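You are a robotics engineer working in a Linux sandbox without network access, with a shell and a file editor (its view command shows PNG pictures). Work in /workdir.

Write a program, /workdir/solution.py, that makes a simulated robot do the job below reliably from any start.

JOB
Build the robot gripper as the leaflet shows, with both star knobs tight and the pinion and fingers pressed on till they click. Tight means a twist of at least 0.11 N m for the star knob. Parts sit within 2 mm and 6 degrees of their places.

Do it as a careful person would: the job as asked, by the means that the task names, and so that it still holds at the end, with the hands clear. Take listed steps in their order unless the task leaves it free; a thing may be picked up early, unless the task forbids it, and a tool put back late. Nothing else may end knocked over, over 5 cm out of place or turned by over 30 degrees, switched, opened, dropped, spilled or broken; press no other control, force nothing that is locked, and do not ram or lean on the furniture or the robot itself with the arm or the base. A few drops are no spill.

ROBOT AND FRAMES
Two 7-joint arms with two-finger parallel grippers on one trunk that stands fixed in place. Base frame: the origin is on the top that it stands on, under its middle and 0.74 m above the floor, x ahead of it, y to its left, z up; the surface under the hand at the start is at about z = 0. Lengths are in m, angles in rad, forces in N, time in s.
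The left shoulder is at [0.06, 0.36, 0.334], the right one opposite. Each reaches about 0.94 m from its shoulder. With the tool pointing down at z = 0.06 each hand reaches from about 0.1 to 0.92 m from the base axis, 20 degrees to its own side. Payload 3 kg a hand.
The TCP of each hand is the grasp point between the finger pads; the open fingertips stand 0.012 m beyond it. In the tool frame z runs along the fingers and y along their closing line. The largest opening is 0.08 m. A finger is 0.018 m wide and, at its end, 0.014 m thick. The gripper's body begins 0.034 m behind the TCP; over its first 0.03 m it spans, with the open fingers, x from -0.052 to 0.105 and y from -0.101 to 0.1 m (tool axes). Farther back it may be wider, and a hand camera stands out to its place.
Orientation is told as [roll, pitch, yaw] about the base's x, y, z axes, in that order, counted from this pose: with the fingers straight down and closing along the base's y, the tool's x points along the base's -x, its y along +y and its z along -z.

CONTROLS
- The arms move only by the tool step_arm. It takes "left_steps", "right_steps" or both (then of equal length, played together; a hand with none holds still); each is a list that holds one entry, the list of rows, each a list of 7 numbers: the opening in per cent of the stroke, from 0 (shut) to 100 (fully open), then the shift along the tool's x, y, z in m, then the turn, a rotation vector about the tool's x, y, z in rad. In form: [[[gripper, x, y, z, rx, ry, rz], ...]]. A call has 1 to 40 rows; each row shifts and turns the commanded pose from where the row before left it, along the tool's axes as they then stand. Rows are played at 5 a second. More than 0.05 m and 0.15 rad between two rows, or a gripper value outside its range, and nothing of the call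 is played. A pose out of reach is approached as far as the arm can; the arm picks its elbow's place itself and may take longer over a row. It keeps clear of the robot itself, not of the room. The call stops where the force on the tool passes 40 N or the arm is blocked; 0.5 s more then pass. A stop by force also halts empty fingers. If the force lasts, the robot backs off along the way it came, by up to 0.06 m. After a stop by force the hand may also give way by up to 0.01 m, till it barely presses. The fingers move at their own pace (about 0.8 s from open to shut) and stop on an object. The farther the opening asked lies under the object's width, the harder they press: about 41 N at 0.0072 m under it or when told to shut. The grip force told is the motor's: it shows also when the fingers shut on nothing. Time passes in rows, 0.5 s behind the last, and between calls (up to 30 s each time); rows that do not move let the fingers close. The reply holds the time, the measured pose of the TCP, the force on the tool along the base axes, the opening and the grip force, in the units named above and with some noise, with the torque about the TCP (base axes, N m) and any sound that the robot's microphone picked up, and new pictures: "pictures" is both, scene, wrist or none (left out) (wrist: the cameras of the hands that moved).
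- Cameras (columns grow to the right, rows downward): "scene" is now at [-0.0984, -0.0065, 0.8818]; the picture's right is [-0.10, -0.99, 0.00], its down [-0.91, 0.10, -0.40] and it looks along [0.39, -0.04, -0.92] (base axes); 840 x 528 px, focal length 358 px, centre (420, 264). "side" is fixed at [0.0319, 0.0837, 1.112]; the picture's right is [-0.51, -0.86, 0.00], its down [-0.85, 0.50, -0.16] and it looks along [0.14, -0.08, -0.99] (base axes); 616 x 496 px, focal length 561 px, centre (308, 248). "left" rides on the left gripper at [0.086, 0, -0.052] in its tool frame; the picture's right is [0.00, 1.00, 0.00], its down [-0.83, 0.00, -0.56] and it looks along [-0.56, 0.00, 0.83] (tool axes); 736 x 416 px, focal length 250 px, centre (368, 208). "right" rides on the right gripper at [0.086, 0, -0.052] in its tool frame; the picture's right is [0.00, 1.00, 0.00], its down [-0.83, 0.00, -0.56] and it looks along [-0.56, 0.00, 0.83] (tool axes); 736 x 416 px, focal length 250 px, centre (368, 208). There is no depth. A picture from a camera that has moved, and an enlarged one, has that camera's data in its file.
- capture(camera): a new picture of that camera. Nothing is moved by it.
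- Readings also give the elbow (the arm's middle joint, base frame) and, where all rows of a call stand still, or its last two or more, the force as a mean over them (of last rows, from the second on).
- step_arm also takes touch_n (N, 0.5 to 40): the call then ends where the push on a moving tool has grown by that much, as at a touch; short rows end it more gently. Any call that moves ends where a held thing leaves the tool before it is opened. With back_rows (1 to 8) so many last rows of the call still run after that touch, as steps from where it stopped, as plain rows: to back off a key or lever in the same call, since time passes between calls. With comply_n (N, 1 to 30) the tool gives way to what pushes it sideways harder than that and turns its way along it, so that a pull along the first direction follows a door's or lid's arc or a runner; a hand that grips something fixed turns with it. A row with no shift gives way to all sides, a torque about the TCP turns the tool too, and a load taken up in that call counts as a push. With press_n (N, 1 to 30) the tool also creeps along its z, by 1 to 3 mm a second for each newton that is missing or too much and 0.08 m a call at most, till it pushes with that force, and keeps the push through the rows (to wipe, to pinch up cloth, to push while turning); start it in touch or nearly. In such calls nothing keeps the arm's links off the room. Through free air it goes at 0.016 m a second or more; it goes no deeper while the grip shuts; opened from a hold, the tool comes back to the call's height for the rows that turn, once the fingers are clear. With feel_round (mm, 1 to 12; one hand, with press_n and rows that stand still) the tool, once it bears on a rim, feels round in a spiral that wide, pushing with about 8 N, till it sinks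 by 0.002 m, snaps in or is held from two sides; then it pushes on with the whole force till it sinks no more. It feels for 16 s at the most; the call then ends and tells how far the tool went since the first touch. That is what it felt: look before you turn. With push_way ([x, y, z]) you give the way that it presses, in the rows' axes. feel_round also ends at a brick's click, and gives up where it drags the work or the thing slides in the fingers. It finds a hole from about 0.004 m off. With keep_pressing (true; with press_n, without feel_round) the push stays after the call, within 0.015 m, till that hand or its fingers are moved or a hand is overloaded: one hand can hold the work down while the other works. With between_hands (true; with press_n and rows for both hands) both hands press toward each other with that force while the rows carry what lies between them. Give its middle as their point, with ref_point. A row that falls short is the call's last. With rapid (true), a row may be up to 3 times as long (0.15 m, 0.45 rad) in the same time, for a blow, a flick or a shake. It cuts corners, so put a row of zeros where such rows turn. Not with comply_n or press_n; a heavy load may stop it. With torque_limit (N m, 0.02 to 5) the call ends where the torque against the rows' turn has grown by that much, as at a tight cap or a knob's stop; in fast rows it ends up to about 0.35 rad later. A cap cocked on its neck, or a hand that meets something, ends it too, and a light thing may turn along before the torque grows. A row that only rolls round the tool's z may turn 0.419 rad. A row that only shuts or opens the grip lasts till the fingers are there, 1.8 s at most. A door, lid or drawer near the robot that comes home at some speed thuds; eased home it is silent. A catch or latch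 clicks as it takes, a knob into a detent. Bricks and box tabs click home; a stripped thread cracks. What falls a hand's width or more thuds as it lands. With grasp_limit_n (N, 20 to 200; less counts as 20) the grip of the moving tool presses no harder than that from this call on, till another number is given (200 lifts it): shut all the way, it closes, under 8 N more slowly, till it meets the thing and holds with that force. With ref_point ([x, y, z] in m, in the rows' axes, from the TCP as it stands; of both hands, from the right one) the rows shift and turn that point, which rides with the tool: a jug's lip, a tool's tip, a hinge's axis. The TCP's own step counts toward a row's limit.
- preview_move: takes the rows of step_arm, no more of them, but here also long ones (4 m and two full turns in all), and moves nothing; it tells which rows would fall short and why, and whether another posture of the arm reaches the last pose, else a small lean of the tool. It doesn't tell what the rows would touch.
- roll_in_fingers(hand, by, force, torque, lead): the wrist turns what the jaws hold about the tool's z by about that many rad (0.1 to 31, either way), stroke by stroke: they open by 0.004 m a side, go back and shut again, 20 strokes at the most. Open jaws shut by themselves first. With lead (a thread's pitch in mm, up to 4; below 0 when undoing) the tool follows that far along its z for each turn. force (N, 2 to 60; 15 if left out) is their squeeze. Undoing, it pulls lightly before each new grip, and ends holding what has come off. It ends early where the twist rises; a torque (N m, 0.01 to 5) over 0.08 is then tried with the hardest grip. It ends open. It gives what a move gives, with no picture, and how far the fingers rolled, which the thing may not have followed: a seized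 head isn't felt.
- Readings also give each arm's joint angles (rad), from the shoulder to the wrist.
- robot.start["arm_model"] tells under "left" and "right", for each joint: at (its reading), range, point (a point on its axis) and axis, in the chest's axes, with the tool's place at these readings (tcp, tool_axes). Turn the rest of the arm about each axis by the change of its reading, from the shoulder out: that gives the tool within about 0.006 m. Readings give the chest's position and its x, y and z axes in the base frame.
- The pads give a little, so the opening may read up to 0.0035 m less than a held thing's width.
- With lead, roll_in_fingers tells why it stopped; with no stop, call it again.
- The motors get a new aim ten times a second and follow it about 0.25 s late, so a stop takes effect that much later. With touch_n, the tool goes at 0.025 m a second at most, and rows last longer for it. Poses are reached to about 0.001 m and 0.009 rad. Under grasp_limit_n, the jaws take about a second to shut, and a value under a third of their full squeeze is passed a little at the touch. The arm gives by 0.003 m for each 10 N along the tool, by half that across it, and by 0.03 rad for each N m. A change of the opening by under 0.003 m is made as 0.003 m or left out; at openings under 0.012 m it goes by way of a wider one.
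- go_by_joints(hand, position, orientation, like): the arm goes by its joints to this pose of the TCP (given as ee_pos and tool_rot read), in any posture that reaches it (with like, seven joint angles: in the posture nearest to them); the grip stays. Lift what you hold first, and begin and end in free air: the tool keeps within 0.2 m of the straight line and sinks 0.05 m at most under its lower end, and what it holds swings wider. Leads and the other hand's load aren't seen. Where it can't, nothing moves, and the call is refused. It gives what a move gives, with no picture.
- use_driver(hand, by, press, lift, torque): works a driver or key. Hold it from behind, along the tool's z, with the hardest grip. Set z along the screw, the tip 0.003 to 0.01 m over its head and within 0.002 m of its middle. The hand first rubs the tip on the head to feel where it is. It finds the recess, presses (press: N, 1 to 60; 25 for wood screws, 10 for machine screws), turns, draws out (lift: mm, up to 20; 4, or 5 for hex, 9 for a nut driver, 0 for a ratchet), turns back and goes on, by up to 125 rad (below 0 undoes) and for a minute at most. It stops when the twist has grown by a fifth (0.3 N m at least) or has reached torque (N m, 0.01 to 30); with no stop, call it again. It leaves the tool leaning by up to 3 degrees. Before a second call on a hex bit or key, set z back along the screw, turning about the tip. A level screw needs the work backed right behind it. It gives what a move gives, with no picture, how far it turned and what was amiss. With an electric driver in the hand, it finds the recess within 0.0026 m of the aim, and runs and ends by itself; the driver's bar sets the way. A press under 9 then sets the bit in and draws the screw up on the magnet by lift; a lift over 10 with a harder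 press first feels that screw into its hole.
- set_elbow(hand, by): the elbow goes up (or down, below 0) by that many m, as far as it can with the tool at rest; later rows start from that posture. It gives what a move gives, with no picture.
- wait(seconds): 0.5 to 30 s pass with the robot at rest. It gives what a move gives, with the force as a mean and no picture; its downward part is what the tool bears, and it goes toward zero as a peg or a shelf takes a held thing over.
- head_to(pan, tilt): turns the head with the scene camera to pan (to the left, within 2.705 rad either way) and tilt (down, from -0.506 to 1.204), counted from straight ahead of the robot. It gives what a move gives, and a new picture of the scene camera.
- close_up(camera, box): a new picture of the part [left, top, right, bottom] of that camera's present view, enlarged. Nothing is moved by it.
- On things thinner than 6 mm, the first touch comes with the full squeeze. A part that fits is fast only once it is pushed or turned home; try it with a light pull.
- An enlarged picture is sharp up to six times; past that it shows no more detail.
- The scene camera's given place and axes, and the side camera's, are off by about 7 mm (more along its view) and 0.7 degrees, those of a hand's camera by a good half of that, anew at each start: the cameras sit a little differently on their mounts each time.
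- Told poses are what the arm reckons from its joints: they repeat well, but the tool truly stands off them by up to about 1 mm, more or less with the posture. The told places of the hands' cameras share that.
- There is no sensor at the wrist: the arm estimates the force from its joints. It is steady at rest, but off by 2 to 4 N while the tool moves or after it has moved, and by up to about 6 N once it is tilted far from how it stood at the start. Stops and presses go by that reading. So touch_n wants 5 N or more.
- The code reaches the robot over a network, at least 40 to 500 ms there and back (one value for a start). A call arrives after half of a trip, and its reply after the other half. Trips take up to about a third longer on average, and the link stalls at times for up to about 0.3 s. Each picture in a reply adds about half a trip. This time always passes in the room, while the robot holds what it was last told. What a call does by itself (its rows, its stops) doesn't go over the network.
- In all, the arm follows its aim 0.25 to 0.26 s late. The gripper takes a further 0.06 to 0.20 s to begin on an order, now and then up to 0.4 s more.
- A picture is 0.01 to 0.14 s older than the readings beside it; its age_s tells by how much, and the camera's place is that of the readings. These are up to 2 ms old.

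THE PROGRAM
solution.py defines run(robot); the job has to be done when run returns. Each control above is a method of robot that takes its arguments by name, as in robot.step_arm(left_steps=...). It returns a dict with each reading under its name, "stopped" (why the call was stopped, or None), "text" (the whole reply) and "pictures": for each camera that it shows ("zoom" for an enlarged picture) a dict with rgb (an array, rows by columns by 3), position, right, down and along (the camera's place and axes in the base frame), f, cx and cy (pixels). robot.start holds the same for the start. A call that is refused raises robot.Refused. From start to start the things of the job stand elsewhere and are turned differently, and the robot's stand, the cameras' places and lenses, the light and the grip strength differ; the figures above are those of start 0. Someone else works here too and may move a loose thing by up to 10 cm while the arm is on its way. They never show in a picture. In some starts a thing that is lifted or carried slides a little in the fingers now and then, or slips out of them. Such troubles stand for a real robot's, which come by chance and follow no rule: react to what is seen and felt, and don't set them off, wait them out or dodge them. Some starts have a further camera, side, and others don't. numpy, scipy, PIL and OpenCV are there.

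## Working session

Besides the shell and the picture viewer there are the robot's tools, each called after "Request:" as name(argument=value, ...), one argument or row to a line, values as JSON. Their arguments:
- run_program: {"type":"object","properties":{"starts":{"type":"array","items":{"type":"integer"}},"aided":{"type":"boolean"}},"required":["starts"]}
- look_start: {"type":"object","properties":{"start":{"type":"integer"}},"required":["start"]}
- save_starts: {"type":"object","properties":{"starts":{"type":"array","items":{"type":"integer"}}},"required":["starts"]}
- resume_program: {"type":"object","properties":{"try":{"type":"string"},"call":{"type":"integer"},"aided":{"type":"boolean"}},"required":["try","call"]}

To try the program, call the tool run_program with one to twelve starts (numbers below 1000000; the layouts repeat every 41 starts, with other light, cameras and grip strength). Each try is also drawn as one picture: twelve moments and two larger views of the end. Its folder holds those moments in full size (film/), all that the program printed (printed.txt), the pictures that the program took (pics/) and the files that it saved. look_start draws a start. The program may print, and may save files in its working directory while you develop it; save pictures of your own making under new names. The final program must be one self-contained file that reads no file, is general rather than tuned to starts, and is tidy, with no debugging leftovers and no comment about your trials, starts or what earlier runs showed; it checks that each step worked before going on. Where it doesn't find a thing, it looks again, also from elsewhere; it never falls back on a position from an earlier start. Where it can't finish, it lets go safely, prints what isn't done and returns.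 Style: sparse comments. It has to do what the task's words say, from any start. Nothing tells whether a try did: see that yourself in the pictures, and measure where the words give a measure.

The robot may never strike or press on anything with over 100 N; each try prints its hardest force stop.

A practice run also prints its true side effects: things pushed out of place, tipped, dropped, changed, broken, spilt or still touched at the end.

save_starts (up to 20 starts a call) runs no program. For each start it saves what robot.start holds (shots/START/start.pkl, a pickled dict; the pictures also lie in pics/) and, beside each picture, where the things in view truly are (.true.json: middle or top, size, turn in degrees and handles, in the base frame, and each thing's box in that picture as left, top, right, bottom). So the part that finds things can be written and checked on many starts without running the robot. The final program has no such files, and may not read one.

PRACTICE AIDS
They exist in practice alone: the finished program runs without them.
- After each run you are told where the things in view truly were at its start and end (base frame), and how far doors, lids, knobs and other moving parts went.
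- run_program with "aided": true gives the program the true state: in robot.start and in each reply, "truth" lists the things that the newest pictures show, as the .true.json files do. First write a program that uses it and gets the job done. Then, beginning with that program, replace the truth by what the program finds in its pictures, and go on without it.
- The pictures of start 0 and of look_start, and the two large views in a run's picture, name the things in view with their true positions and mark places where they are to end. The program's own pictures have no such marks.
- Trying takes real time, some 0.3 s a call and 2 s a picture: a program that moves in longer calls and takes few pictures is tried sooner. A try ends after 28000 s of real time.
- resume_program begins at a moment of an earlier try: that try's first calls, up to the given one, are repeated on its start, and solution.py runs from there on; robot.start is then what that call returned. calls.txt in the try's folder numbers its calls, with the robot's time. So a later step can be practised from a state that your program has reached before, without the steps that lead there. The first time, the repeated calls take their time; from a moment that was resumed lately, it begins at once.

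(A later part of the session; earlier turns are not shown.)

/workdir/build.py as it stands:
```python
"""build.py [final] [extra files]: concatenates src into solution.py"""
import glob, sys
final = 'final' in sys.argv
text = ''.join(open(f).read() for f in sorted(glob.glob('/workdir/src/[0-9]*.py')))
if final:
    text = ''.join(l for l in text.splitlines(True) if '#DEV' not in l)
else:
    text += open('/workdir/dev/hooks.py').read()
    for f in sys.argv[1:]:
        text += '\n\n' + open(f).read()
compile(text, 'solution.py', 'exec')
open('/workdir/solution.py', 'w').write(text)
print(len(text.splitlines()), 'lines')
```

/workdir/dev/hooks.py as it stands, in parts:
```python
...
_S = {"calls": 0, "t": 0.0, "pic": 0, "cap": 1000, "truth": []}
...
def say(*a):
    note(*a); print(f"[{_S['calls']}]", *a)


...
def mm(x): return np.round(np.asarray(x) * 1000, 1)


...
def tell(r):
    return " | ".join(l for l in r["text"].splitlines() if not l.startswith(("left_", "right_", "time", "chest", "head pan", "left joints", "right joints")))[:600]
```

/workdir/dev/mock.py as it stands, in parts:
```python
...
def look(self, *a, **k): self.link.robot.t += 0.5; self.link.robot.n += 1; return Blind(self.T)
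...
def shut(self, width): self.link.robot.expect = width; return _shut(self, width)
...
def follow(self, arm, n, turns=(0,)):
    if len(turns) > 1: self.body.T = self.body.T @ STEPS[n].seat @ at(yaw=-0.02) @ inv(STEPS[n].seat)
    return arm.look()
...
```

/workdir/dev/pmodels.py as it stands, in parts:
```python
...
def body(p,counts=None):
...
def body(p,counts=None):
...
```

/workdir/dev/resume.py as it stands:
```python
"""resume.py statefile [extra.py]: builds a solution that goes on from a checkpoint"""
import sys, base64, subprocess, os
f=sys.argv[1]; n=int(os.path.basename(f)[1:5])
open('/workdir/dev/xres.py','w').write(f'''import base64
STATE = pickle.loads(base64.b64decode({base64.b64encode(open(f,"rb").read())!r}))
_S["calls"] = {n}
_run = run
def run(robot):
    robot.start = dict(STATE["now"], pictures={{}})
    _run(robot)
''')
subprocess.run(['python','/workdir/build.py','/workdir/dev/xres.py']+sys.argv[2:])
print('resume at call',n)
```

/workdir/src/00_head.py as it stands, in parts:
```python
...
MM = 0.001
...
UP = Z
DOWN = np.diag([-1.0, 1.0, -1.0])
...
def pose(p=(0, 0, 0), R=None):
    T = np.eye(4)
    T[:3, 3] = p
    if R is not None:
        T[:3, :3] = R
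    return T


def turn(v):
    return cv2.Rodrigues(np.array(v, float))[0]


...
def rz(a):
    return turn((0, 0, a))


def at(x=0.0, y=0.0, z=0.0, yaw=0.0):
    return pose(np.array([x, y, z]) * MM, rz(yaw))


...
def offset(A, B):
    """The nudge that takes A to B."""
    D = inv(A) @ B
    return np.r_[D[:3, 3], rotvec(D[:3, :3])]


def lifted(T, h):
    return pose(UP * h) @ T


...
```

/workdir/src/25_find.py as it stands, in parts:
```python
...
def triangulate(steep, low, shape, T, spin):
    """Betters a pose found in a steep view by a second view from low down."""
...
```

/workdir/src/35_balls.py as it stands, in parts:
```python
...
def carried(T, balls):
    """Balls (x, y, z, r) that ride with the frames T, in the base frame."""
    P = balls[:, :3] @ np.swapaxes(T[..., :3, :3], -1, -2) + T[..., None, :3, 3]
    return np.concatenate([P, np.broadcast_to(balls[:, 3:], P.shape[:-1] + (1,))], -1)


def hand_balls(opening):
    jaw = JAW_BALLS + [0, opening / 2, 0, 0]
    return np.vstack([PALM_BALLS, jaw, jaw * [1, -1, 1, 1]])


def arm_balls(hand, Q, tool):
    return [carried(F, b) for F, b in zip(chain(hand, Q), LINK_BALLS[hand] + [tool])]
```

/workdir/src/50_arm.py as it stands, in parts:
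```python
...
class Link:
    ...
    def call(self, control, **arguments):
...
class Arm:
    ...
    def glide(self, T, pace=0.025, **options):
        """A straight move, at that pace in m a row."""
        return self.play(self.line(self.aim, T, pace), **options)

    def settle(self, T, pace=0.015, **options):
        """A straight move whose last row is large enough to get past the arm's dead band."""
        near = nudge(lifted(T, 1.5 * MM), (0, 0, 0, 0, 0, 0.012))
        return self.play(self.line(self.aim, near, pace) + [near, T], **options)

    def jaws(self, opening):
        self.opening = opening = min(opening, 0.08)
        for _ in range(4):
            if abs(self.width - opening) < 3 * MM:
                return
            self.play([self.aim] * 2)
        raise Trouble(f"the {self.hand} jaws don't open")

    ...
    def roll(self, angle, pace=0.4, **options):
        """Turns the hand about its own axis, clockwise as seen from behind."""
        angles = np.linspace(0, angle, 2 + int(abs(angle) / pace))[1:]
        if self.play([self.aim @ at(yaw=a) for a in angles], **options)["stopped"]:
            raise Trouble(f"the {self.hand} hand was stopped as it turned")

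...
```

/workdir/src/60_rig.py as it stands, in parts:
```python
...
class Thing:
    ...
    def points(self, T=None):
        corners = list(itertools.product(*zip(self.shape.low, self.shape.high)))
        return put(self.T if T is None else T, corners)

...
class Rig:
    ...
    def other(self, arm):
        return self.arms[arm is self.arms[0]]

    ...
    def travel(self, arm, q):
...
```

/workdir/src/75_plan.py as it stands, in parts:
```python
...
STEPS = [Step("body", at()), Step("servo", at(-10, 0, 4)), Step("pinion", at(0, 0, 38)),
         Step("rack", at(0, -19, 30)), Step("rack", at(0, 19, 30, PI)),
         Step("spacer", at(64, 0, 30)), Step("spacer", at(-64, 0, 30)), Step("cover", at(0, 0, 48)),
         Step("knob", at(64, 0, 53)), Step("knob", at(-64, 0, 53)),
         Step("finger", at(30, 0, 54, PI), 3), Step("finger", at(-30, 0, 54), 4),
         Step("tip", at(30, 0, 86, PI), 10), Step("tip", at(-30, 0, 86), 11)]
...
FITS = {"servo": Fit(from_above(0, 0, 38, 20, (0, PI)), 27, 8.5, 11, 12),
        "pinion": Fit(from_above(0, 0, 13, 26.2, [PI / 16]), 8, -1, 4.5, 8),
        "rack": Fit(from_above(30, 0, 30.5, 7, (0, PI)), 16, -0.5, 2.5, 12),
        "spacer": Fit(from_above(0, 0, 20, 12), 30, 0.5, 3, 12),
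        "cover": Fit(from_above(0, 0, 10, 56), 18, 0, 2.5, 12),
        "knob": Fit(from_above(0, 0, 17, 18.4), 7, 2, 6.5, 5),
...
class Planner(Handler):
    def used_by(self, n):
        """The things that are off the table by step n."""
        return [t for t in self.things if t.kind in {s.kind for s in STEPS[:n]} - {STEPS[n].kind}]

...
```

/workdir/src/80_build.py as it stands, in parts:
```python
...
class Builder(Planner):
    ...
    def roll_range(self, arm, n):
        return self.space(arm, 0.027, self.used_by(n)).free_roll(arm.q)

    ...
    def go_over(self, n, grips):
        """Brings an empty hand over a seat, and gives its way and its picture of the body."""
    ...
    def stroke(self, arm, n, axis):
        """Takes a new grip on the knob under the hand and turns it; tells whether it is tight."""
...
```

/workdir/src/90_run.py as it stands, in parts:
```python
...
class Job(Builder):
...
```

```bash
cd /workdir && for s in 25 5; do echo == $s; awk '/## tightening/{f=1} /## fitting/{f=0} f' runs/024_start$s/log.txt | grep -E "follow|##|TROUBLE" | sed -E 's/follow ([0-9.]+) \[[^]]*\]/f \1/; s/  +/ /g' | cut -c1-170 | awk '{ if ($0 ~ / 0\.01[0-9]+ \[/ || $0 ~ /##/) print }' | head -44; done
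```

```text
== 25
[317 t642] ## tightening a knob
[382 t772] f 0.4 tcp [ 0.4 0.7 13.9] q7 -1.64 [-2.1 3.5 16.5] [-0.13 0.03 0.23] 0.0186 [(0.03, -63.0), (0.06, 29.0)]
[384 t775] f 0.45 tcp [ 0.4 0.6 13.8] q7 -1.43 [-1.9 3.6 19.1] [-0.27 0.37 0.24] 0.0186 [(0.03, -63.0), (0.06, 15.0)]
[386 t778] f 0.42 tcp [ 0.6 0.7 13.7] q7 -1.21 [-2.8 2.2 19.2] [-0.61 0.16 0.3 ] 0.0186 [(0.03, -63.0), (0.06, 0.0)]
[388 t781] f 0.43 tcp [ 0.5 0.4 13.7] q7 -0.99 [-1.3 1.8 20.7] [-0.21 0.22 0.22] 0.0186 [(0.03, -63.0), (0.06, -14.0)]
[390 t784] f 0.45 tcp [ 0.8 0.3 13.5] q7 -0.78 [-1.5 1.9 20.2] [-0.51 0.23 0.08] 0.0186 [(0.03, -63.0), (0.06, -28.0)]
[392 t787] f 0.5 tcp [ 0.6 -0.4 13.5] q7 -0.55 [-4.2 2.8 21.6] [-0.33 0.26 0.08] 0.0186 [(0.03, -62.0), (0.06, -42.0)]
[394 t790] f 0.5 tcp [ 0.5 -0.8 13.5] q7 -0.33 [-3. 0. 18.] [-0.43 0.16 0.16] 0.0186 [(0.03, -62.0), (0.06, -57.0)]
[396 t793] f 0.51 tcp [ 0.2 -1. 13.6] q7 -0.11 [-3.6 3.3 19.5] [-0.51 0.11 0.24] 0.0186 [(0.03, -62.0), (0.06, -71.0)]
[398 t796] f 0.51 tcp [ 0.4 -0.8 13.6] q7 0.1 [-3.3 2.4 19.4] [-0.36 0.29 0.2 ] 0.0186 [(0.03, -62.0), (0.06, -85.0)]
[407 t812] f 0.38 tcp [ 0.2 -0.5 12.5] q7 -1.58 [-2.6 4.2 19.5] [-0.38 0.2 0.29] 0.0185 [(0.03, -63.0), (0.06, -99.0)]
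[409 t815] f 0.36 tcp [ 0.2 -0.3 12.2] q7 -1.37 [-2.8 3.7 20.4] [-0.32 0.14 0.23] 0.0186 [(0.03, -66.0), (0.06, -113.0)]
[411 t818] f 0.31 tcp [-0. -0.6 12.2] q7 -1.15 [-1.6 4.2 20.7] [-0.35 0.3 0.32] 0.0186 [(0.03, -70.0), (0.06, -127.0)]
[436 t866] ## tightening a knob
[505 t1007] f 0.35 tcp [ 0.3 0.7 13.3] q7 -1.71 [-1.8 7.2 23.1] [-0.49 0.05 0.34] 0.0186 [(0.03, -72.0), (0.06, -129.0), (0.06, 147.0)]
[507 t1010] f 0.39 tcp [ 0.6 0.6 13.3] q7 -1.5 [ 0.9 6.2 19.6] [-0.6 0.21 0.22] 0.0186 [(0.03, -72.0), (0.06, -129.0), (0.06, 132.0)]
[509 t1013] f 0.38 tcp [ 0.9 0.5 13.2] q7 -1.28 [ 0.2 3.5 20.7] [-0.23 0.28 0.2 ] 0.0186 [(0.03, -72.0), (0.06, -129.0), (0.059, 118.0)]
[511 t1017] f 0.46 tcp [ 0.7 0.3 13.2] q7 -1.06 [-0.3 2.8 21. ] [-0.43 0.25 0.27] 0.0186 [(0.03, -72.0), (0.06, -129.0), (0.059, 103.0)]
[513 t1020] f 0.43 tcp [ 0.7 0.2 13.2] q7 -0.84 [-0.4 1.2 19.4] [-0.24 0.03 0.22] 0.0186 [(0.03, -73.0), (0.06, -129.0), (0.059, 89.0)]
[515 t1023] f 0.39 tcp [ 0.6 -0.3 13.2] q7 -0.62 [-3.3 2.5 19.9] [-0.48 0.23 0.43] 0.0186 [(0.03, -73.0), (0.06, -129.0), (0.059, 75.0)]
[517 t1026] f 0.42 tcp [ 0.7 -0.3 13.2] q7 -0.4 [-2.2 2.9 19.7] [-0.5 0.29 0.3 ] 0.0186 [(0.03, -73.0), (0.06, -130.0), (0.059, 61.0)]
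[519 t1030] f 0.5 tcp [ 0.7 -0.7 13.2] q7 -0.18 [-3.1 -0.5 24.4] [-0.2 0.17 0.37] 0.0187 [(0.03, -73.0), (0.06, -130.0), (0.059, 50.0)]
[521 t1033] f 0.54 tcp [ 1.2 -0.9 13.3] q7 0.04 [-3.9 5. 20.9] [-0.3 -0.03 0.38] 0.0187 [(0.03, -79.0), (0.06, -136.0), (0.059, 41.0)]
== 5
[317 t458] ## tightening a knob
[385 t559] f 0.49 tcp [ 0.8 0.6 17.9] q7 -1.74 [-7. 4.5 20.3] [-0.13 0.02 0.09] 0.0186 [(0.03, 6.0), (0.06, 38.0)]
[387 t561] f 0.44 tcp [ 0.9 0.3 17.8] q7 -1.52 [-3.7 0.4 18.6] [-0.19 0.08 0.05] 0.0186 [(0.03, 6.0), (0.06, 24.0)]
[389 t562] f 0.43 tcp [ 0.4 -0.3 17.9] q7 -1.3 [-1.5 1.3 22.6] [0.1 0.01 0.13] 0.0186 [(0.03, 6.0), (0.06, 10.0)]
[391 t564] f 0.42 tcp [ 0.3 -0.4 17.8] q7 -1.08 [-4. 3.4 19.9] [-0.3 -0.15 0.09] 0.0186 [(0.03, 6.0), (0.06, -5.0)]
[393 t566] f 0.42 tcp [ 0.5 -0.6 17.7] q7 -0.86 [-6.7 3.2 19.6] [-0.17 -0.05 -0.1 ] 0.0186 [(0.03, 6.0), (0.06, -19.0)]
[395 t568] f 0.4 tcp [ 0.1 -0.5 17.6] q7 -0.64 [-4.9 0.6 17.9] [-0.14 0.05 0.12] 0.0186 [(0.03, 6.0), (0.06, -33.0)]
[397 t570] f 0.35 tcp [ 0.4 -0.5 17.4] q7 -0.43 [-4.4 0.2 22.1] [0.08 0.34 0.06] 0.0186 [(0.03, 6.0), (0.06, -47.0)]
[399 t572] f 0.48 tcp [-0.1 -0.6 17.3] q7 -0.21 [-6.3 2. 18.2] [-0.26 -0.02 -0.08] 0.0186 [(0.03, 6.0), (0.06, -62.0)]
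[401 t574] f 0.4 tcp [-0.1 -0.2 17.2] q7 0.02 [-5.8 -1.5 19.6] [0.07 0.18 0.04] 0.0186 [(0.03, 6.0), (0.06, -76.0)]
[410 t585] f 0.41 tcp [-0.4 0.1 12.6] q7 -1.63 [-4.5 0.1 18.4] [-0.01 -0.16 0.32] 0.0183 [(0.03, 1.0), (0.06, -90.0)]
[434 t624] ## tightening a knob
[487 t711] f 0.47 tcp [-0.5 0.2 17.5] q7 -1.85 [-3.6 3.9 19.5] [-0.13 0.16 0.15] 0.0183 [(0.03, -6.0), (0.06, 25.0), (0.06, -97.0)]
[489 t713] f 0.53 tcp [-0. 0.2 17.5] q7 -1.62 [-4.5 6.5 19.2] [-0.24 0.08 -0.01] 0.0183 [(0.03, -6.0), (0.06, 11.0), (0.06, -97.0)]
[491 t715] f 0.51 tcp [ 0.3 0.2 17.3] q7 -1.39 [-4.6 4.5 19.8] [0.11 0.05 0.01] 0.0183 [(0.03, -6.0), (0.06, -4.0), (0.06, -97.0)]
[493 t717] f 0.59 tcp [ 0.3 -0.1 17.2] q7 -1.18 [-6.5 4.7 20.5] [0.13 0.02 0.05] 0.0183 [(0.03, -6.0), (0.06, -18.0), (0.06, -97.0)]
[495 t719] f 0.44 tcp [ 0.3 0.3 17.2] q7 -0.96 [-5.9 4.7 20.6] [ 0.03 -0.06 0.14] 0.0183 [(0.03, -6.0), (0.06, -32.0), (0.06, -97.0)]
[497 t721] f 0.42 tcp [ 0.4 -0.1 17.2] q7 -0.74 [-6.3 5.3 19.9] [-0.12 0.03 0.16] 0.0183 [(0.03, -6.0), (0.06, -46.0), (0.06, -97.0)]
[499 t723] f 0.41 tcp [ 0.3 -0.1 17.1] q7 -0.52 [-4.5 4.9 20.6] [-0.05 0.11 0.07] 0.0183 [(0.03, -6.0), (0.06, -61.0), (0.06, -97.0)]
[501 t725] f 0.43 tcp [ 0.2 -0.2 17. ] q7 -0.31 [-3.4 2.6 20.7] [0.2 0.12 0.19] 0.0183 [(0.03, -6.0), (0.06, -75.0), (0.06, -97.0)]
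[503 t726] f 0.45 tcp [ 0.3 0.1 16.9] q7 -0.09 [-2.3 4.3 18.6] [-0.08 -0.01 0.29] 0.0183 [(0.03, -6.0), (0.06, -89.0), (0.06, -97.0)]
[512 t738] f 0.54 tcp [-0.9 0.1 14.4] q7 -1.7 [-6.9 1.6 21.6] [-0.04 -0.16 0.09] 0.0183 [(0.03, -6.0), (0.06, -104.0), (0.06, -97.0)]
[514 t740] f 0.51 tcp [-1. 0.3 14.3] q7 -1.48 [-5.8 3.1 19.5] [0.04 0.09 0.2 ] 0.0183 [(0.03, -6.0), (0.06, -118.0), (0.06, -97.0)]
[516 t742] f 0.61 tcp [-0.9 0.7 14.2] q7 -1.26 [-4.7 5. 20.1] [ 0. -0.02 -0.11] 0.0183 [(0.03, -6.0), (0.06, -132.0), (0.06, -97.0)]
[518 t743] f 0.49 tcp [-0.7 0.9 13.9] q7 -1.04 [-5.7 3.9 24.1] [0.13 0.04 0.11] 0.0183 [(0.03, -6.0), (0.06, -146.0), (0.06, -97.0)]
[520 t745] f 0.46 tcp [-0.7 0.8 13.9] q7 -0.82 [-1.4 3. 18.8] [0.02 0.06 0.03] 0.0183 [(0.03, -6.0), (0.06, -161.0), (0.06, -97.0)]
[522 t747] f 0.45 tcp [-0.2 0.9 13.8] q7 -0.61 [-1. 4.6 25.1] [0.08 0.06 0.06] 0.0183 [(0.03, -6.0), (0.06, -175.0), (0.06, -97.0)]
[524 t749] f 0.48 tcp [ 0.1 0.9 13.9] q7 -0.38 [-1.5 3.5 18.8] [-0.04 0.13 0.04] 0.0183 [(0.03, -6.0), (0.06, 171.0), (0.06, -97.0)]
[526 t751] f 0.51 tcp [ 0.2 0.4 13.9] q7 -0.17 [-1.9 2.4 20.2] [-0.01 0.08 0.09] 0.0183 [(0.03, -6.0), (0.06, 157.0), (0.06, -97.0)]
[528 t753] f 0.45 tcp [ 0.3 0.8 13.7] q7 0.05 [-0.3 2.9 22. ] [-0.01 0.02 -0.08] 0.0183 [(0.03, -6.0), (0.06, 142.0), (0.06, -97.0)]
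[537 t764] f 0.54 tcp [-1.7 0.1 13.4] q7 -1.57 [-6. 3.4 20.8] [ 0.11 -0.18 0.16] 0.0186 [(0.03, -5.0), (0.06, 128.0), (0.06, -96.0)]
[539 t766] f 0.54 tcp [-1.2 0.8 13.4] q7 -1.34 [-5.4 4.5 18.7] [ 0.03 -0.11 0.25] 0.0186 [(0.03, -5.0), (0.06, 113.0), (0.06, -96.0)]
[541 t768] f 0.54 tcp [-1.1 1. 13.2] q7 -1.13 [-4.1 4. 23.3] [ 0.01 -0.1 0.03] 0.0186 [(0.03, -5.0), (0.06, 99.0), (0.06, -96.0)]
[543 t770] f 0.47 tcp [-0.4 1.4 13.2] q7 -0.91 [-2.9 3.5 20.8] [-0.13 -0.36 0.19] 0.0186 [(0.03, -5.0), (0.06, 85.0), (0.06, -96.0)]
[545 t772] f 0.46 tcp [-0.1 1.6 13.1] q7 -0.69 [-1.9 4.8 20.3] [-0.23 -0.34 0.18] 0.0186 [(0.03, -5.0), (0.06, 71.0), (0.06, -96.0)]
[547 t774] f 0.44 tcp [ 0.2 1.6 13. ] q7 -0.48 [-2. 4.1 20. ] [-0.11 -0.43 0.15] 0.0186 [(0.03, -5.0), (0.06, 57.0), (0.06, -96.0)]
[549 t776] f 0.48 tcp [ 0.3 1.3 13.2] q7 -0.26 [-0.5 3.4 20.5] [ 0.03 -0.19 0.07] 0.0186 [(0.03, -5.0), (0.06, 42.0), (0.06, -96.0)]
[551 t778] f 0.53 tcp [ 0.5 0.9 13.2] q7 -0.04 [-0.9 2.6 19.8] [-0.21 -0.51 0.18] 0.0186 [(0.03, -5.0), (0.06, 28.0), (0.06, -96.0)]
[553 t780] f 0.51 tcp [ 1.2 0.9 13. ] q7 0.18 [-0.3 4.4 20.1] [-0.38 -0.36 0.12] 0.0186 [(0.03, -5.0), (0.06, 14.0), (0.06, -96.0)]
[562 t791] f 0.55 tcp [-1.4 0.8 13.1] q7 -1.38 [-2.8 4. 16.1] [ 0.19 -0.18 0.11] 0.0186 [(0.03, -5.0), (0.059, 0.0), (0.06, -96.0)]
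[564 t793] f 0.6 tcp [-1.6 1.1 13. ] q7 -1.17 [-1.2 4.7 19. ] [ 0.14 -0.21 0.1 ] 0.0186 [(0.03, -5.0), (0.059, -14.0), (0.06, -96.0)]
[566 t795] f 0.51 tcp [-1.1 1.3 13. ] q7 -0.95 [-3.2 6.1 20.3] [-0.16 -0.38 0.23] 0.0186 [(0.03, -5.0), (0.059, -28.0), (0.06, -96.0)]
[568 t797] f 0.49 tcp [-0.7 2. 12.9] q7 -0.74 [ 1.4 7.9 19.9] [-0.28 -0.18 0.17] 0.0186 [(0.03, -5.0), (0.059, -42.0), (0.06, -96.0)]
[570 t799] f 0.49 tcp [-0.2 1.9 13.2] q7 -0.52 [ 2.8 4.5 16. ] [-0.22 -0.14 0.22] 0.0186 [(0.03, -9.0), (0.059, -56.0), (0.06, -100.0)]
```

```bash
cd /workdir && sed -n 30,70p old/src_twohand/75_plan.py; sed -n 175,230p old/src_twohand/80_build.py; grep -h -i "roll_in_fingers" runs/0*/log.txt | cut -c1-420 | tail -8
```

```text
THUMBS = {"servo": from_above(-8, 0, 45.4, 0), "pinion": from_above(0, 0, 20.3, 0, np.arange(4) * PI / 2),
          "finger": from_above(0, 20, 28.3, 0, (PI / 2, -PI / 2)), "tip": from_above(0, 0, 40.3, 0, np.arange(4) * PI / 2)}

# Grips on the cover's far end, leaning away from the hand that turns the knob.
HOLDS = [at(-68, 0, 53) @ pose(R=turn((0, -math.radians(tilt), 0)) @ rz(side) @ DOWN)
         for side, tilts in ((PI, (55, 62, 70)), (0, (35, 45))) for tilt in tilts]
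Team = namedtuple("Team", "cost turner q hold q_hold")
CIRCLE = np.array([at(yaw=k * PI / 8) for k in range(16)])


class Planner(Handler):
    def used_by(self, n):
        """The things that are off the table by step n."""
        return [t for t in self.things if t.kind in {s.kind for s in STEPS[:n]} - {STEPS[n].kind}]

    def seat_lane(self, n, T, arm, grip):
        """The cost and first posture of the way down to a seat of a body at T, or None."""
        kind, seat, _ = STEPS[n]
        space, goal = self.space(arm, grip.width + 8 * MM, self.used_by(n)), T @ seat @ grip.T
        if kind == "knob" and space.tool_room(goal @ CIRCLE).min() < 8 * MM:
            return None
        return space.lane(goal, UP * (FITS[kind].meets + 50) * MM)

    def ways_in(self, n, T, grips):
        """(cost, arm, grip, posture) for those grips with which a hand gets to a seat."""
        lanes = [(arm, grip, self.seat_lane(n, T, arm, grip)) for arm in self.arms for grip in grips]
        return [(lane[0], arm, grip, lane[1]) for arm, grip, lane in lanes if lane]

    def teams(self, n, T):
        """The ways for one hand to turn a knob while the other holds the work."""
        seat, found = STEPS[n].seat, []
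        for cost, arm, grip, q in self.ways_in(n, T, FITS["knob"].grips):
            goal, hand = T @ seat @ grip.T, hand_balls(0.03)
            beside = [b for p in [q] + nearest(arm.hand, goal, q) for b in arm_balls(arm.hand, p, hand)]
            space = self.space(self.other(arm), 0.07, self.used_by(n), beside + list(carried(goal @ CIRCLE, hand)))
            for hold in (at(yaw=PI * (seat[0, 3] < 0)) @ H for H in HOLDS):
                lane = space.lane(T @ hold, -0.06 * (T @ hold)[:3, 2])
                if lane:
                    found.append(Team(cost + lane[0], arm, q, hold, lane[1]))
        return found

                raise Trouble(f"the {kind} doesn't go home")

    def clasp(self, holder, hold):
        """Takes the cover by its end."""
        view, turner = holder.look(self.body.points(), 0.006), self.other(holder)
        view.screens += turner.screens(turner.T)
        T, quality = slide(view, self.body.shape, self.body.T, 0.005, 0.03)
        snap("hold", view, [(self.body.shape, T)])  #DEV
        note("  hold", holder.hand, round(quality, 2), mm(offset(self.body.T, T)))  #DEV
        if holder.glide((T if quality > 0.2 else self.body.T) @ hold, 0.005, touch_n=12)["stopped"] or not holder.shut(0.056):
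            raise Trouble(f"the {holder.hand} hand didn't get hold of the cover")

    def screw_down(self, arm, n):
        body = self.body
        steep = self.see_body(arm)
        for attempt in range(5):
            upright = rz(heading(arm.T @ pose(R=DOWN))) @ DOWN
            if arm.settle(pose(put(body.T @ STEPS[n].seat, UP * 18 * MM), upright), 0.005, touch_n=15)["stopped"]:
                raise Trouble("the jaws don't get round the knob")
            if not attempt:
                body.T, _ = triangulate(steep, arm.look(body.points(), 0.0), body.shape, body.T, body.spin)
                arm.settle(pose(put(body.T @ STEPS[n].seat, UP * 18 * MM), upright))
            tight = self.roll(arm, 20)
            note("  rolled", mm(offset(body.T @ STEPS[n].seat, arm.T)[:3]), arm.read("contact_force"), arm.width, [(t["centre"][2], t["yaw"]) for t in _S["truth"] if "knob" in t["name"]])  #DEV
            if tight:
                return
        raise Trouble("the knob doesn't come tight")

    def tighten(self, n):
        """One hand holds the work while the other screws the knob of step n down."""
        for _ in range(2):
            if not self.teams(n, self.body.T):
                self.move_body()
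        team = min(self.teams(n, self.body.T), key=lambda t: t.cost + self.effort(t.turner, t.q), default=None)
        if not team:
            raise Trouble("the two hands can't get to the body together")
        arm, holder = team.turner, self.other(team.turner)
        arm.jaws(0.029)
        holder.jaws(0.07)
        self.engage(arm, team.q)
        self.see_body(arm)
        self.travel(holder, team.q_hold)
        start = holder.aim
        try:
            self.clasp(holder, team.hold)
            self.screw_down(arm, n)
        finally:
            holder.aim = holder.T
            holder.jaws(0.07)
            holder.glide(start)
        arm.jaws(0.029)
        arm.rise(RISE)
        self.park(holder)
        if not self.inspect(n, 2.2 * MM):
            raise Trouble("the knob isn't down on the cover")
[185 t365]       > roll_in_fingers {'hand': 'left', 'by': 31, 'force': 15, 'torque': 0.15, 'lead': 0.8} fingers rolled: 21.118 | strokes: 7
[187 t425]       > roll_in_fingers {'hand': 'left', 'by': 31, 'force': 15, 'torque': 0.15, 'lead': 0.8} fingers rolled: 16.057 | strokes: 6
[189 t461]       > roll_in_fingers {'hand': 'left', 'by': 31, 'force': 15, 'torque': 0.15, 'lead': 0.8} heard: snap | fingers rolled: 3.334 | strokes: 4 | stopped: the twist at the wrist rose to the torque asked for
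```

```bash
cd /workdir && cat > dev/x6.py <<'E'
HOLDS = [at(-68, 0, 53) @ pose(R=turn((0, -math.radians(tilt), 0)) @ rz(side) @ DOWN)
         for side, tilts in ((PI, (55, 62, 70)), (0, (35, 45))) for tilt in tilts]
CIRCLE = np.array([at(yaw=k * PI / 8) for k in range(16)])
def yaws(arm):
    arm.look(JOB.body.points(), 0.0)
    return [(t["name"][:9], t["centre"][2], t["yaw"]) for t in _S["truth"] if t["name"] in ("star knob", "gripper body") and t["centre"][2] > 0.02]
def tighten(self, n):
    global JOB; JOB = self
    body, (way, steep) = self.body, self.go_over(n, FITS["knob"].grips)
    arm, holder = way.arm, self.other(way.arm)
    arm.glide(lifted(body.T @ way.seat @ way.grip.T, 18 * MM), 0.005, touch_n=12)
    body.T, _ = triangulate(steep, arm.look(body.points(), 0.0), body.shape, body.T, body.spin)
    axis = (body.T @ way.seat)[:3, 3]
    for k in range(5): self.stroke(arm, n, axis)
    self.follow(arm, n)
    T = body.T
    goal, hand = pose(axis + UP * 0.018, arm.aim[:3, :3]), hand_balls(0.03)
    beside = list(arm_balls(arm.hand, arm.q, hand)) + list(carried(goal @ CIRCLE, hand))
    space = self.space(holder, 0.07, self.used_by(n), beside)
    found = []
    for hold in (at(yaw=PI * (STEPS[n].seat[0, 3] < 0)) @ H for H in HOLDS):
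        lane = space.lane(T @ hold, -0.06 * (T @ hold)[:3, 2])
        if lane: found.append((lane[0], lane[1], hold))
    say("holds", len(found))
    _, q, hold = min(found, key=lambda f: f[0])
    holder.jaws(0.07); self.travel(holder, q)
    holder.glide(T @ hold, 0.005, touch_n=12); say("held", holder.shut(0.056))
    self.follow(arm, n)
    axis = (body.T @ way.seat)[:3, 3]
    arm.roll(self.roll_range(arm, n)[0] + 1.5)
    arm.settle(pose(axis + UP * 0.018, arm.aim[:3, :3]), 0.005, touch_n=15)
    say("before", yaws(arm))
    for tq in (0.05, 0.11, 0.11, 0.15, 0.2, 0.3, 0.4, 0.55, 0.75, 1.0):
        for _ in range(3):
            r = self.link.call("roll_in_fingers", hand=arm.hand, by=6, force=15, torque=tq, lead=0.8)
            say(tq, tell(r), yaws(arm), mm(offset(body.T @ way.seat, arm.T)[:3]))
            if "stopped:" in r["text"]: break
        if "crack" in r["text"]: break
    raise SystemError("done")
Job.tighten = tighten
E
python dev/resume.py runs/024_start9/c0205_knob.state dev/x6.py; sed -n 200,208p runs/024_start9/calls.txt | cut -c1-150
```

```text
2259 lines
resume at call 205
200 347.8 s step_arm
201 348.8 s step_arm
202 352.1 s step_arm
203 353.5 s step_arm
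204 354.9 s step_arm
205 355.2 s close_up
206 364.1 s go_by_joints
207 366.6 s go_by_joints
208 366.9 s close_up
```

Request:
resume_program(
  try="024_start9",
  call=205,
  aided=true,
)

```text
start 9: the program crashed; ended at 1182 s after 285 calls; force stops 1, the hardest at 40 N; side effects: gr cover is still touched; picture: runs/025_start9/film.png
truly, at the start (base frame, m): gripper body middle [0.243, 0.012, 0.03], turned -79.0 degrees; servo middle [0.229, -0.132, 0.021], turned -112.0 degrees; slotted cover middle [0.375, -0.235, 0.015], turned -90.0 degrees; toothed rack middle [0.355, 0.159, 0.018], turned -17.0 degrees; spacer middle [0.373, -0.138, 0.009], turned 131.0 degrees; finger tip middle [0.431, 0.013, 0.014], turned -82.0 degrees; toothed rack middle [0.357, 0.028, 0.018], turned 163.0 degrees; spacer middle [0.167, -0.04, 0.009], turned 55.0 degrees; finger tip middle [0.127, -0.135, 0.014], turned -105.0 degrees; pinion middle [0.11, 0.116, 0.004], turned -64.0 degrees; star knob middle [0.272, 0.214, 0.007], turned -11.0 degrees; gripper finger middle [0.35, -0.086, 0.007], turned -66.0 degrees; star knob middle [0.285, -0.096, 0.007], turned -100.0 degrees; gripper finger middle [0.226, -0.246, 0.007], turned 24.0 degrees; leaflet middle [0.577, -0.082, 0.133], turned -89.0 degrees; thumb nut middle [0.25, 0.46, 0.007], turned -90.0 degrees
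truly, at the end (base frame, m): gripper body middle [0.301, -0.011, 0.03], turned -139.0 degrees; servo middle [0.308, -0.004, 0.025], turned -139.0 degrees; slotted cover middle [0.301, -0.011, 0.05], turned -139.0 degrees; toothed rack middle [0.289, 0.001, 0.048], turned -139.0 degrees; spacer middle [0.253, -0.053, 0.038], turned 115.0 degrees; finger tip middle [0.431, 0.013, 0.014], turned -82.0 degrees; toothed rack middle [0.313, -0.023, 0.048], turned 41.0 degrees; spacer middle [0.349, 0.031, 0.039], turned 28.0 degrees; finger tip middle [0.127, -0.135, 0.014], turned -105.0 degrees; pinion middle [0.301, -0.011, 0.044], turned -156.0 degrees; star knob middle [0.272, 0.214, 0.007], turned -11.0 degrees; gripper finger middle [0.35, -0.086, 0.007], turned -66.0 degrees; star knob middle [0.252, -0.053, 0.059], turned 8.0 degrees; gripper finger middle [0.226, -0.246, 0.007], turned 24.0 degrees; leaflet middle [0.577, -0.082, 0.133], turned -89.0 degrees; thumb nut middle [0.25, 0.46, 0.007], turned -90.0 degrees
]
[470] 0.2 stops so far: 1, the hardest at 40 N | fingers rolled: 6.004 | strokes: 6 [('gripper b', 0.03, -139.0), ('star knob', 0.059, 8.0)] [ 1.1  1.1 12.6]
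[472] 0.2 stops so far: 1, the hardest at 40 N | fingers rolled: 6.004 | strokes: 4 [('gripper b', 0.03, -139.0), ('star knob', 0.059, 8.0)] [ 0.6  0.9 13.3]
[474] 0.3 stops so far: 1, the hardest at 40 N | fingers rolled: 3.77 | strokes: 4 | stopped: the twist at the wrist rose to the torque asked for [('gripper b', 0.03, -139.0), ('star knob', 0.059, 9.0)] [-0.1  0.4 14.2]
[476] 0.4 stops so far: 1, the hardest at 40 N | fingers rolled: 2.897 | strokes: 4 | stopped: it turns too hard, or the strokes slip, at about 0.30 N m [('gripper b', 0.03, -139.0), ('star knob', 0.059, 10.0)] [-0.5  0.5 15. ]
[478] 0.55 stops so far: 1, the hardest at 40 N | fingers rolled: 6.004 | strokes: 4 [('gripper b', 0.03, -139.0), ('star knob', 0.059, 8.0)] [-0.2  0.7 15.6]
[480] 0.55 stops so far: 1, the hardest at 40 N | fingers rolled: 6.004 | strokes: 4 [('gripper b', 0.03, -139.0), ('star knob', 0.059, 8.0)] [-0.1  1.7 17.3]
[482] 0.55 stops so far: 1, the hardest at 40 N | fingers rolled: 6.004 | strokes: 4 [('gripper b', 0.03, -139.0), ('star knob', 0.059, 8.0)] [ 0.6  1.1 18.5]
[484] 0.75 stops so far: 1, the hardest at 40 N | fingers rolled: 3.142 | strokes: 4 | stopped: it turns too hard, or the strokes slip, at about 0.20 N m [('gripper b', 0.03, -139.0), ('star knob', 0.059, 12.0)] [ 0.   0.3 19.4]
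[486] 1.0 stops so far: 1, the hardest at 40 N | fingers rolled: 6.004 | strokes: 4 [('gripper b', 0.03, -139.0), ('star knob', 0.059, 8.0)] [-0.1  0.7 20.6]
[488] 1.0 stops so far: 1, the hardest at 40 N | fingers rolled: 6.004 | strokes: 4 [('gripper b', 0.03, -139.0), ('star knob', 0.059, 8.0)] [ 0.5  1.1 21.7]
[490] 1.0 stops so far: 1, the hardest at 40 N | fingers rolled: 6.004 | strokes: 4 [('gripper b', 0.03, -139.0), ('star knob', 0.059, 8.0)] [ 0.2  1.2 21.5]
Traceback (most recent call last):
  File "solution.py", line 2217, in run
    _run(robot)
    ~~~~^^^^^^^
  File "solution.py", line 2126, in run
    trouble = job.persist(step)
  File "solution.py", line 2087, in persist
    step()
    ~~~~^^
  File "solution.py", line 2258, in tighten
    raise SystemError("done")
SystemError: done
```

```bash
cd /workdir; grep -v -E "rows|swing|      >" runs/025_start9/log.txt | sed 's/stops so far: 1, the hardest at 40 N | //' | cut -c1-250 | head -50; grep "40 N" runs/025_start9/log.txt | head -2 | cut -c1-400
```

```text
[207 t0] ## tightening a knob
[210 t367] identify body left [np.float64(0.48)] [ 0.3 -0.1  0.3] up [0. 0. 1.] z 0.1
[212 t371]   low 0.4 [-0.1 -0.1  0.   0.   0.   0.5] joint [0.  0.  0.  0.  0.  1.3]
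[213 t371]   follow 0.41 [ 0.2 -0.3  0.   0.   0.  -0.6] tcp [-0.5 -0.5 36. ] q7 -2.55 [-0.3 -1.7  0.7] [ 0.14 -0.04  0.25] 0.0264 [(0.03, -84.0), (0.064, 40.0)]
[213 t371]   member knob 0.47 [  0.    0.    3.6   0.    0.  598.4]
[221 t386]   follow 0.44 [ -0.3  -0.5   0.    0.    0.  -17.5] tcp [-0.4  1.3 34.1] q7 2.19 [-0.7 -2.1  0.3] [ 0.07 -0.03 -0.07] 0.0267 [(0.03, -85.0), (0.063, 122.0)]
[221 t386]   member knob 0.44 [   0.     0.     3.3    0.     0.  1020.4]
[229 t401]   follow 0.45 [1.3 1.1 0.  0.  0.  6.5] tcp [-1.4 -1.5 33.3] q7 2.58 [-1.1 -1.4 -0.9] [ 0.02 -0.11  0.17] 0.0267 [(0.03, -84.0), (0.062, -148.0)]
[229 t401]   member knob 0.32 [   0.     0.     2.6    0.     0.  1440.2]
[237 t416]   follow 0.46 [ -1.1  -1.2   0.    0.    0.  -56.2] tcp [-0.7  1.4 34.2] q7 2.65 [-1.  -1.6  0. ] [ 0.06 -0.16  0.05] 0.0264 [(0.03, -87.0), (0.062, -89.0)]
[237 t416]   member knob 0.47 [   0.     0.     1.9    0.     0.  1554.9]
[245 t430]   follow 0.41 [-0.1  1.1  0.   0.   0.  -1. ] tcp [ 0.2 -0.2 34.9] q7 2.72 [-1.2 -1.4 -0.9] [ 0.03 -0.08  0.03] 0.0267 [(0.03, -88.0), (0.061, 21.0)]
[245 t430]   member knob 0.42 [   0.     0.     1.3    0.     0.  1375.2]
[253 t445]   follow 0.43 [  0.2  -0.9   0.    0.    0.  -19.7] tcp [-1.1  1.6 34.3] q7 2.14 [-0.4 -1.5  0.4] [ 0.1   0.05 -0.1 ] 0.0267 [(0.03, -88.0), (0.061, 118.0)]
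[253 t445] holds 0
[253 t445] TROUBLE ValueError('min() iterable argument is empty') Traceback (most recent call last):
  File "solution.py", line 2087, in persist
    step()
    ~~~~^^
  File "solution.py", line 2244, in tighten
    _, q, hold = min(found, key=lambda f: f[0])
                 ~~~^^^^^^^^^^^^^^^^^^^^^^^^^^^
ValueError: min() iterable argument is empty

[259 t459] identify body left [np.float64(0.48)] [-0.3 -0.1  0.1] up [0. 0. 1.] z 0.2
[261 t463]   low 0.41 [-0.2 -0.2  0.   0.   0.  -1.2] joint [ 0.1  0.  -0.1  0.   0.  -0.8]
[262 t463]   follow 0.4 [ 0.  -0.2  0.   0.   0.  -0.2] tcp [ 0.3  0.4 34.9] q7 -2.54 [-0.3 -2.8  0.4] [ 0.2  -0.08  0.22] 0.0267 [(0.03, -88.0), (0.061, 118.0)]
[262 t463]   member knob 0.44 [  0.    0.    0.7   0.    0.  983.6]
[268 t474]   follow 0.32 [ 0.6  1.6  0.   0.   0.  21.5] tcp [-0.2 -0.4 17.2] q7 -2.28 [-2.5  2.6 17.4] [0.25 0.   0.27] 0.0183 [(0.03, -88.0), (0.061, 104.0)]
[270 t476]   follow 0.3 [  0.2  -1.1   0.    0.    0.  -10.3] tcp [-0.2  0.8 17.1] q7 -2.06 [-2.9  2.6 19.7] [ 0.13 -0.13  0.17] 0.0183 [(0.03, -88.0), (0.061, 90.0)]
[272 t479]   follow 0.33 [ 0.  -0.1  0.   0.   0.  -0.5] tcp [ 0.4  0.9 16.3] q7 -1.86 [-2.9  3.2 20.4] [ 0.26 -0.14  0.24] 0.0183 [(0.03, -88.0), (0.061, 76.0)]
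[274 t482]   follow 0.38 [0.1 0.2 0.  0.  0.  2. ] tcp [ 0.2  0.9 15.4] q7 -1.64 [-3.   1.8 17.9] [ 0.13 -0.08  0.12] 0.0183 [(0.03, -88.0), (0.061, 63.0)]
[276 t485]   follow 0.37 [-0.2  0.3  0.   0.   0.   2. ] tcp [ 0.8  0.8 14.1] q7 -1.42 [-2.7 -2.6 17.4] [ 0.27 -0.24  0.1 ] 0.0183 [(0.03, -88.0), (0.06, 50.0)]
[278 t488]   follow 0.38 [0.1 0.1 0.  0.  0.  1.1] tcp [ 0.9  0.5 13.9] q7 -1.21 [-2.1  0.  21.2] [0.08 0.14 0.07] 0.0183 [(0.03, -88.0), (0.06, 36.0)]
[280 t490]   follow 0.41 [-0.1 -0.   0.   0.   0.  -0.1] tcp [ 1.2  0.4 13.9] q7 -0.99 [-0.4 -2.1 19.6] [0.15 0.4  0.2 ] 0.0183 [(0.03, -88.0), (0.06, 22.0)]
[282 t493]   follow 0.38 [0.2 0.6 0.  0.  0.  4.8] tcp [ 1.  -0.4 13.8] q7 -0.77 [-3.9 -0.3 18.9] [-0.1   0.23  0.11] 0.0183 [(0.03, -88.0), (0.06, 7.0)]
[284 t496]   follow 0.44 [ 0.7 -0.5  0.   0.   0.  -3.2] tcp [ 0.3 -0.1 13.7] q7 -0.55 [-3.9 -0.6 18.7] [0.11 0.01 0.19] 0.0183 [(0.03, -88.0), (0.06, -7.0)]
[287 t500]   follow 0.42 [0.1 0.2 0.  0.  0.  0.6] tcp [-3.9 -1.3 28. ] q7 -0.51 [-0.5 -2.  -0.1] [ 0.29 -0.06 -0.12] 0.0273 [(0.03, -88.0), (0.06, -7.0)]
[287 t500]   member knob 0.47 [  0.   -0.    0.    0.    0.  897.2]
[293 t510]   follow 0.33 [ -2.5  -1.1   0.    0.    0.  -12.6] tcp [-0.6  0.4 12.6] q7 -2.26 [-2.9  1.1 19.4] [0.32 0.13 0.11] 0.0186 [(0.03, -88.0), (0.06, -22.0)]
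[295 t513]   follow 0.33 [-0.  -0.3  0.   0.   0.  -1.3] tcp [-0.4  0.7 12.4] q7 -2.05 [-4.5  1.9 22.3] [0.41 0.14 0.04] 0.0186 [(0.03, -88.0), (0.06, -37.0)]
[296 t515] TROUBLE Trouble('the left hand was stopped as it turned') 
[301 t521] identify body left [np.float64(0.49)] [0.2 0.7 0. ] up [0. 0. 1.] z 0.1
[303 t524]   low 0.41 [-0.3  0.1  0.   0.   0.  -0.2] joint [-0.   0.1 -0.   0.   0.   0.1]
[304 t524]   follow 0.41 [ 0.1 -0.2  0.   0.   0.  -0.3] tcp [-0.3  0.4 34.9] q7 -2.53 [-0.5 -1.4  0.4] [0.05 0.02 0.31] 0.0267 [(0.03, -88.0), (0.06, -40.0)]
[304 t524]   member knob 0.57 [   0.     0.     0.4    0.     0.  1365.6]
[310 t535]   follow 0.35 [-0.3  0.2  0.   0.   0.  -2.9] tcp [ 0.6  0.9 16.1] q7 -1.68 [-1.1  1.2 17.9] [ 0.23 -0.12  0.08] 0.0186 [(0.03, -88.0), (0.06, -56.0)]
[312 t537]   follow 0.33 [1.  0.2 0.  0.  0.  2. ] tcp [ 0.   0.7 15.6] q7 -1.46 [-0.9  2.2 18.9] [0.21 0.07 0.17] 0.0186 [(0.03, -88.0), (0.06, -71.0)]
[314 t540]   follow 0.33 [-0.2 -0.1  0.   0.   0.   0.7] tcp [ 0.6  0.7 14.8] q7 -1.24 [-4.4  1.1 18.7] [ 0.15 -0.06  0.26] 0.0186 [(0.03, -88.0), (0.06, -86.0)]
[316 t543]   follow 0.34 [-0.1  0.5  0.   0.   0.  -1.3] tcp [ 0.7  0.3 13.8] q7 -1.03 [-3.6  1.6 18.8] [-0.15 -0.17  0.08] 0.0186 [(0.03, -88.0), (0.06, -100.0)]
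[296 t515]       > step_arm {'press_n': 20} stops so far: 1, the hardest at 40 N | stopped in row 2 (left hand): the force on the tool passed its limit at 40 N (the readings are from after the stop); the commanded pose is now the measured one
[297 t517]       > step_arm {} stops so far: 1, the hardest at 40 N
```

```bash
cd /workdir && grep -v -E "rows|swing|      >|member|low|identify" runs/025_start9/log.txt | sed -E 's/stops so far: 1, the hardest at 40 N \| //; s/follow ([0-9.]+) \[[^]]*\]/f \1/; s/  +/ /g; s/gripper b/b/; s/star knob/k/' | cut -c1-200 | awk '/t543/{f=1} f' | grep -E "^\[" | head -80
```

```text
(no output)
```

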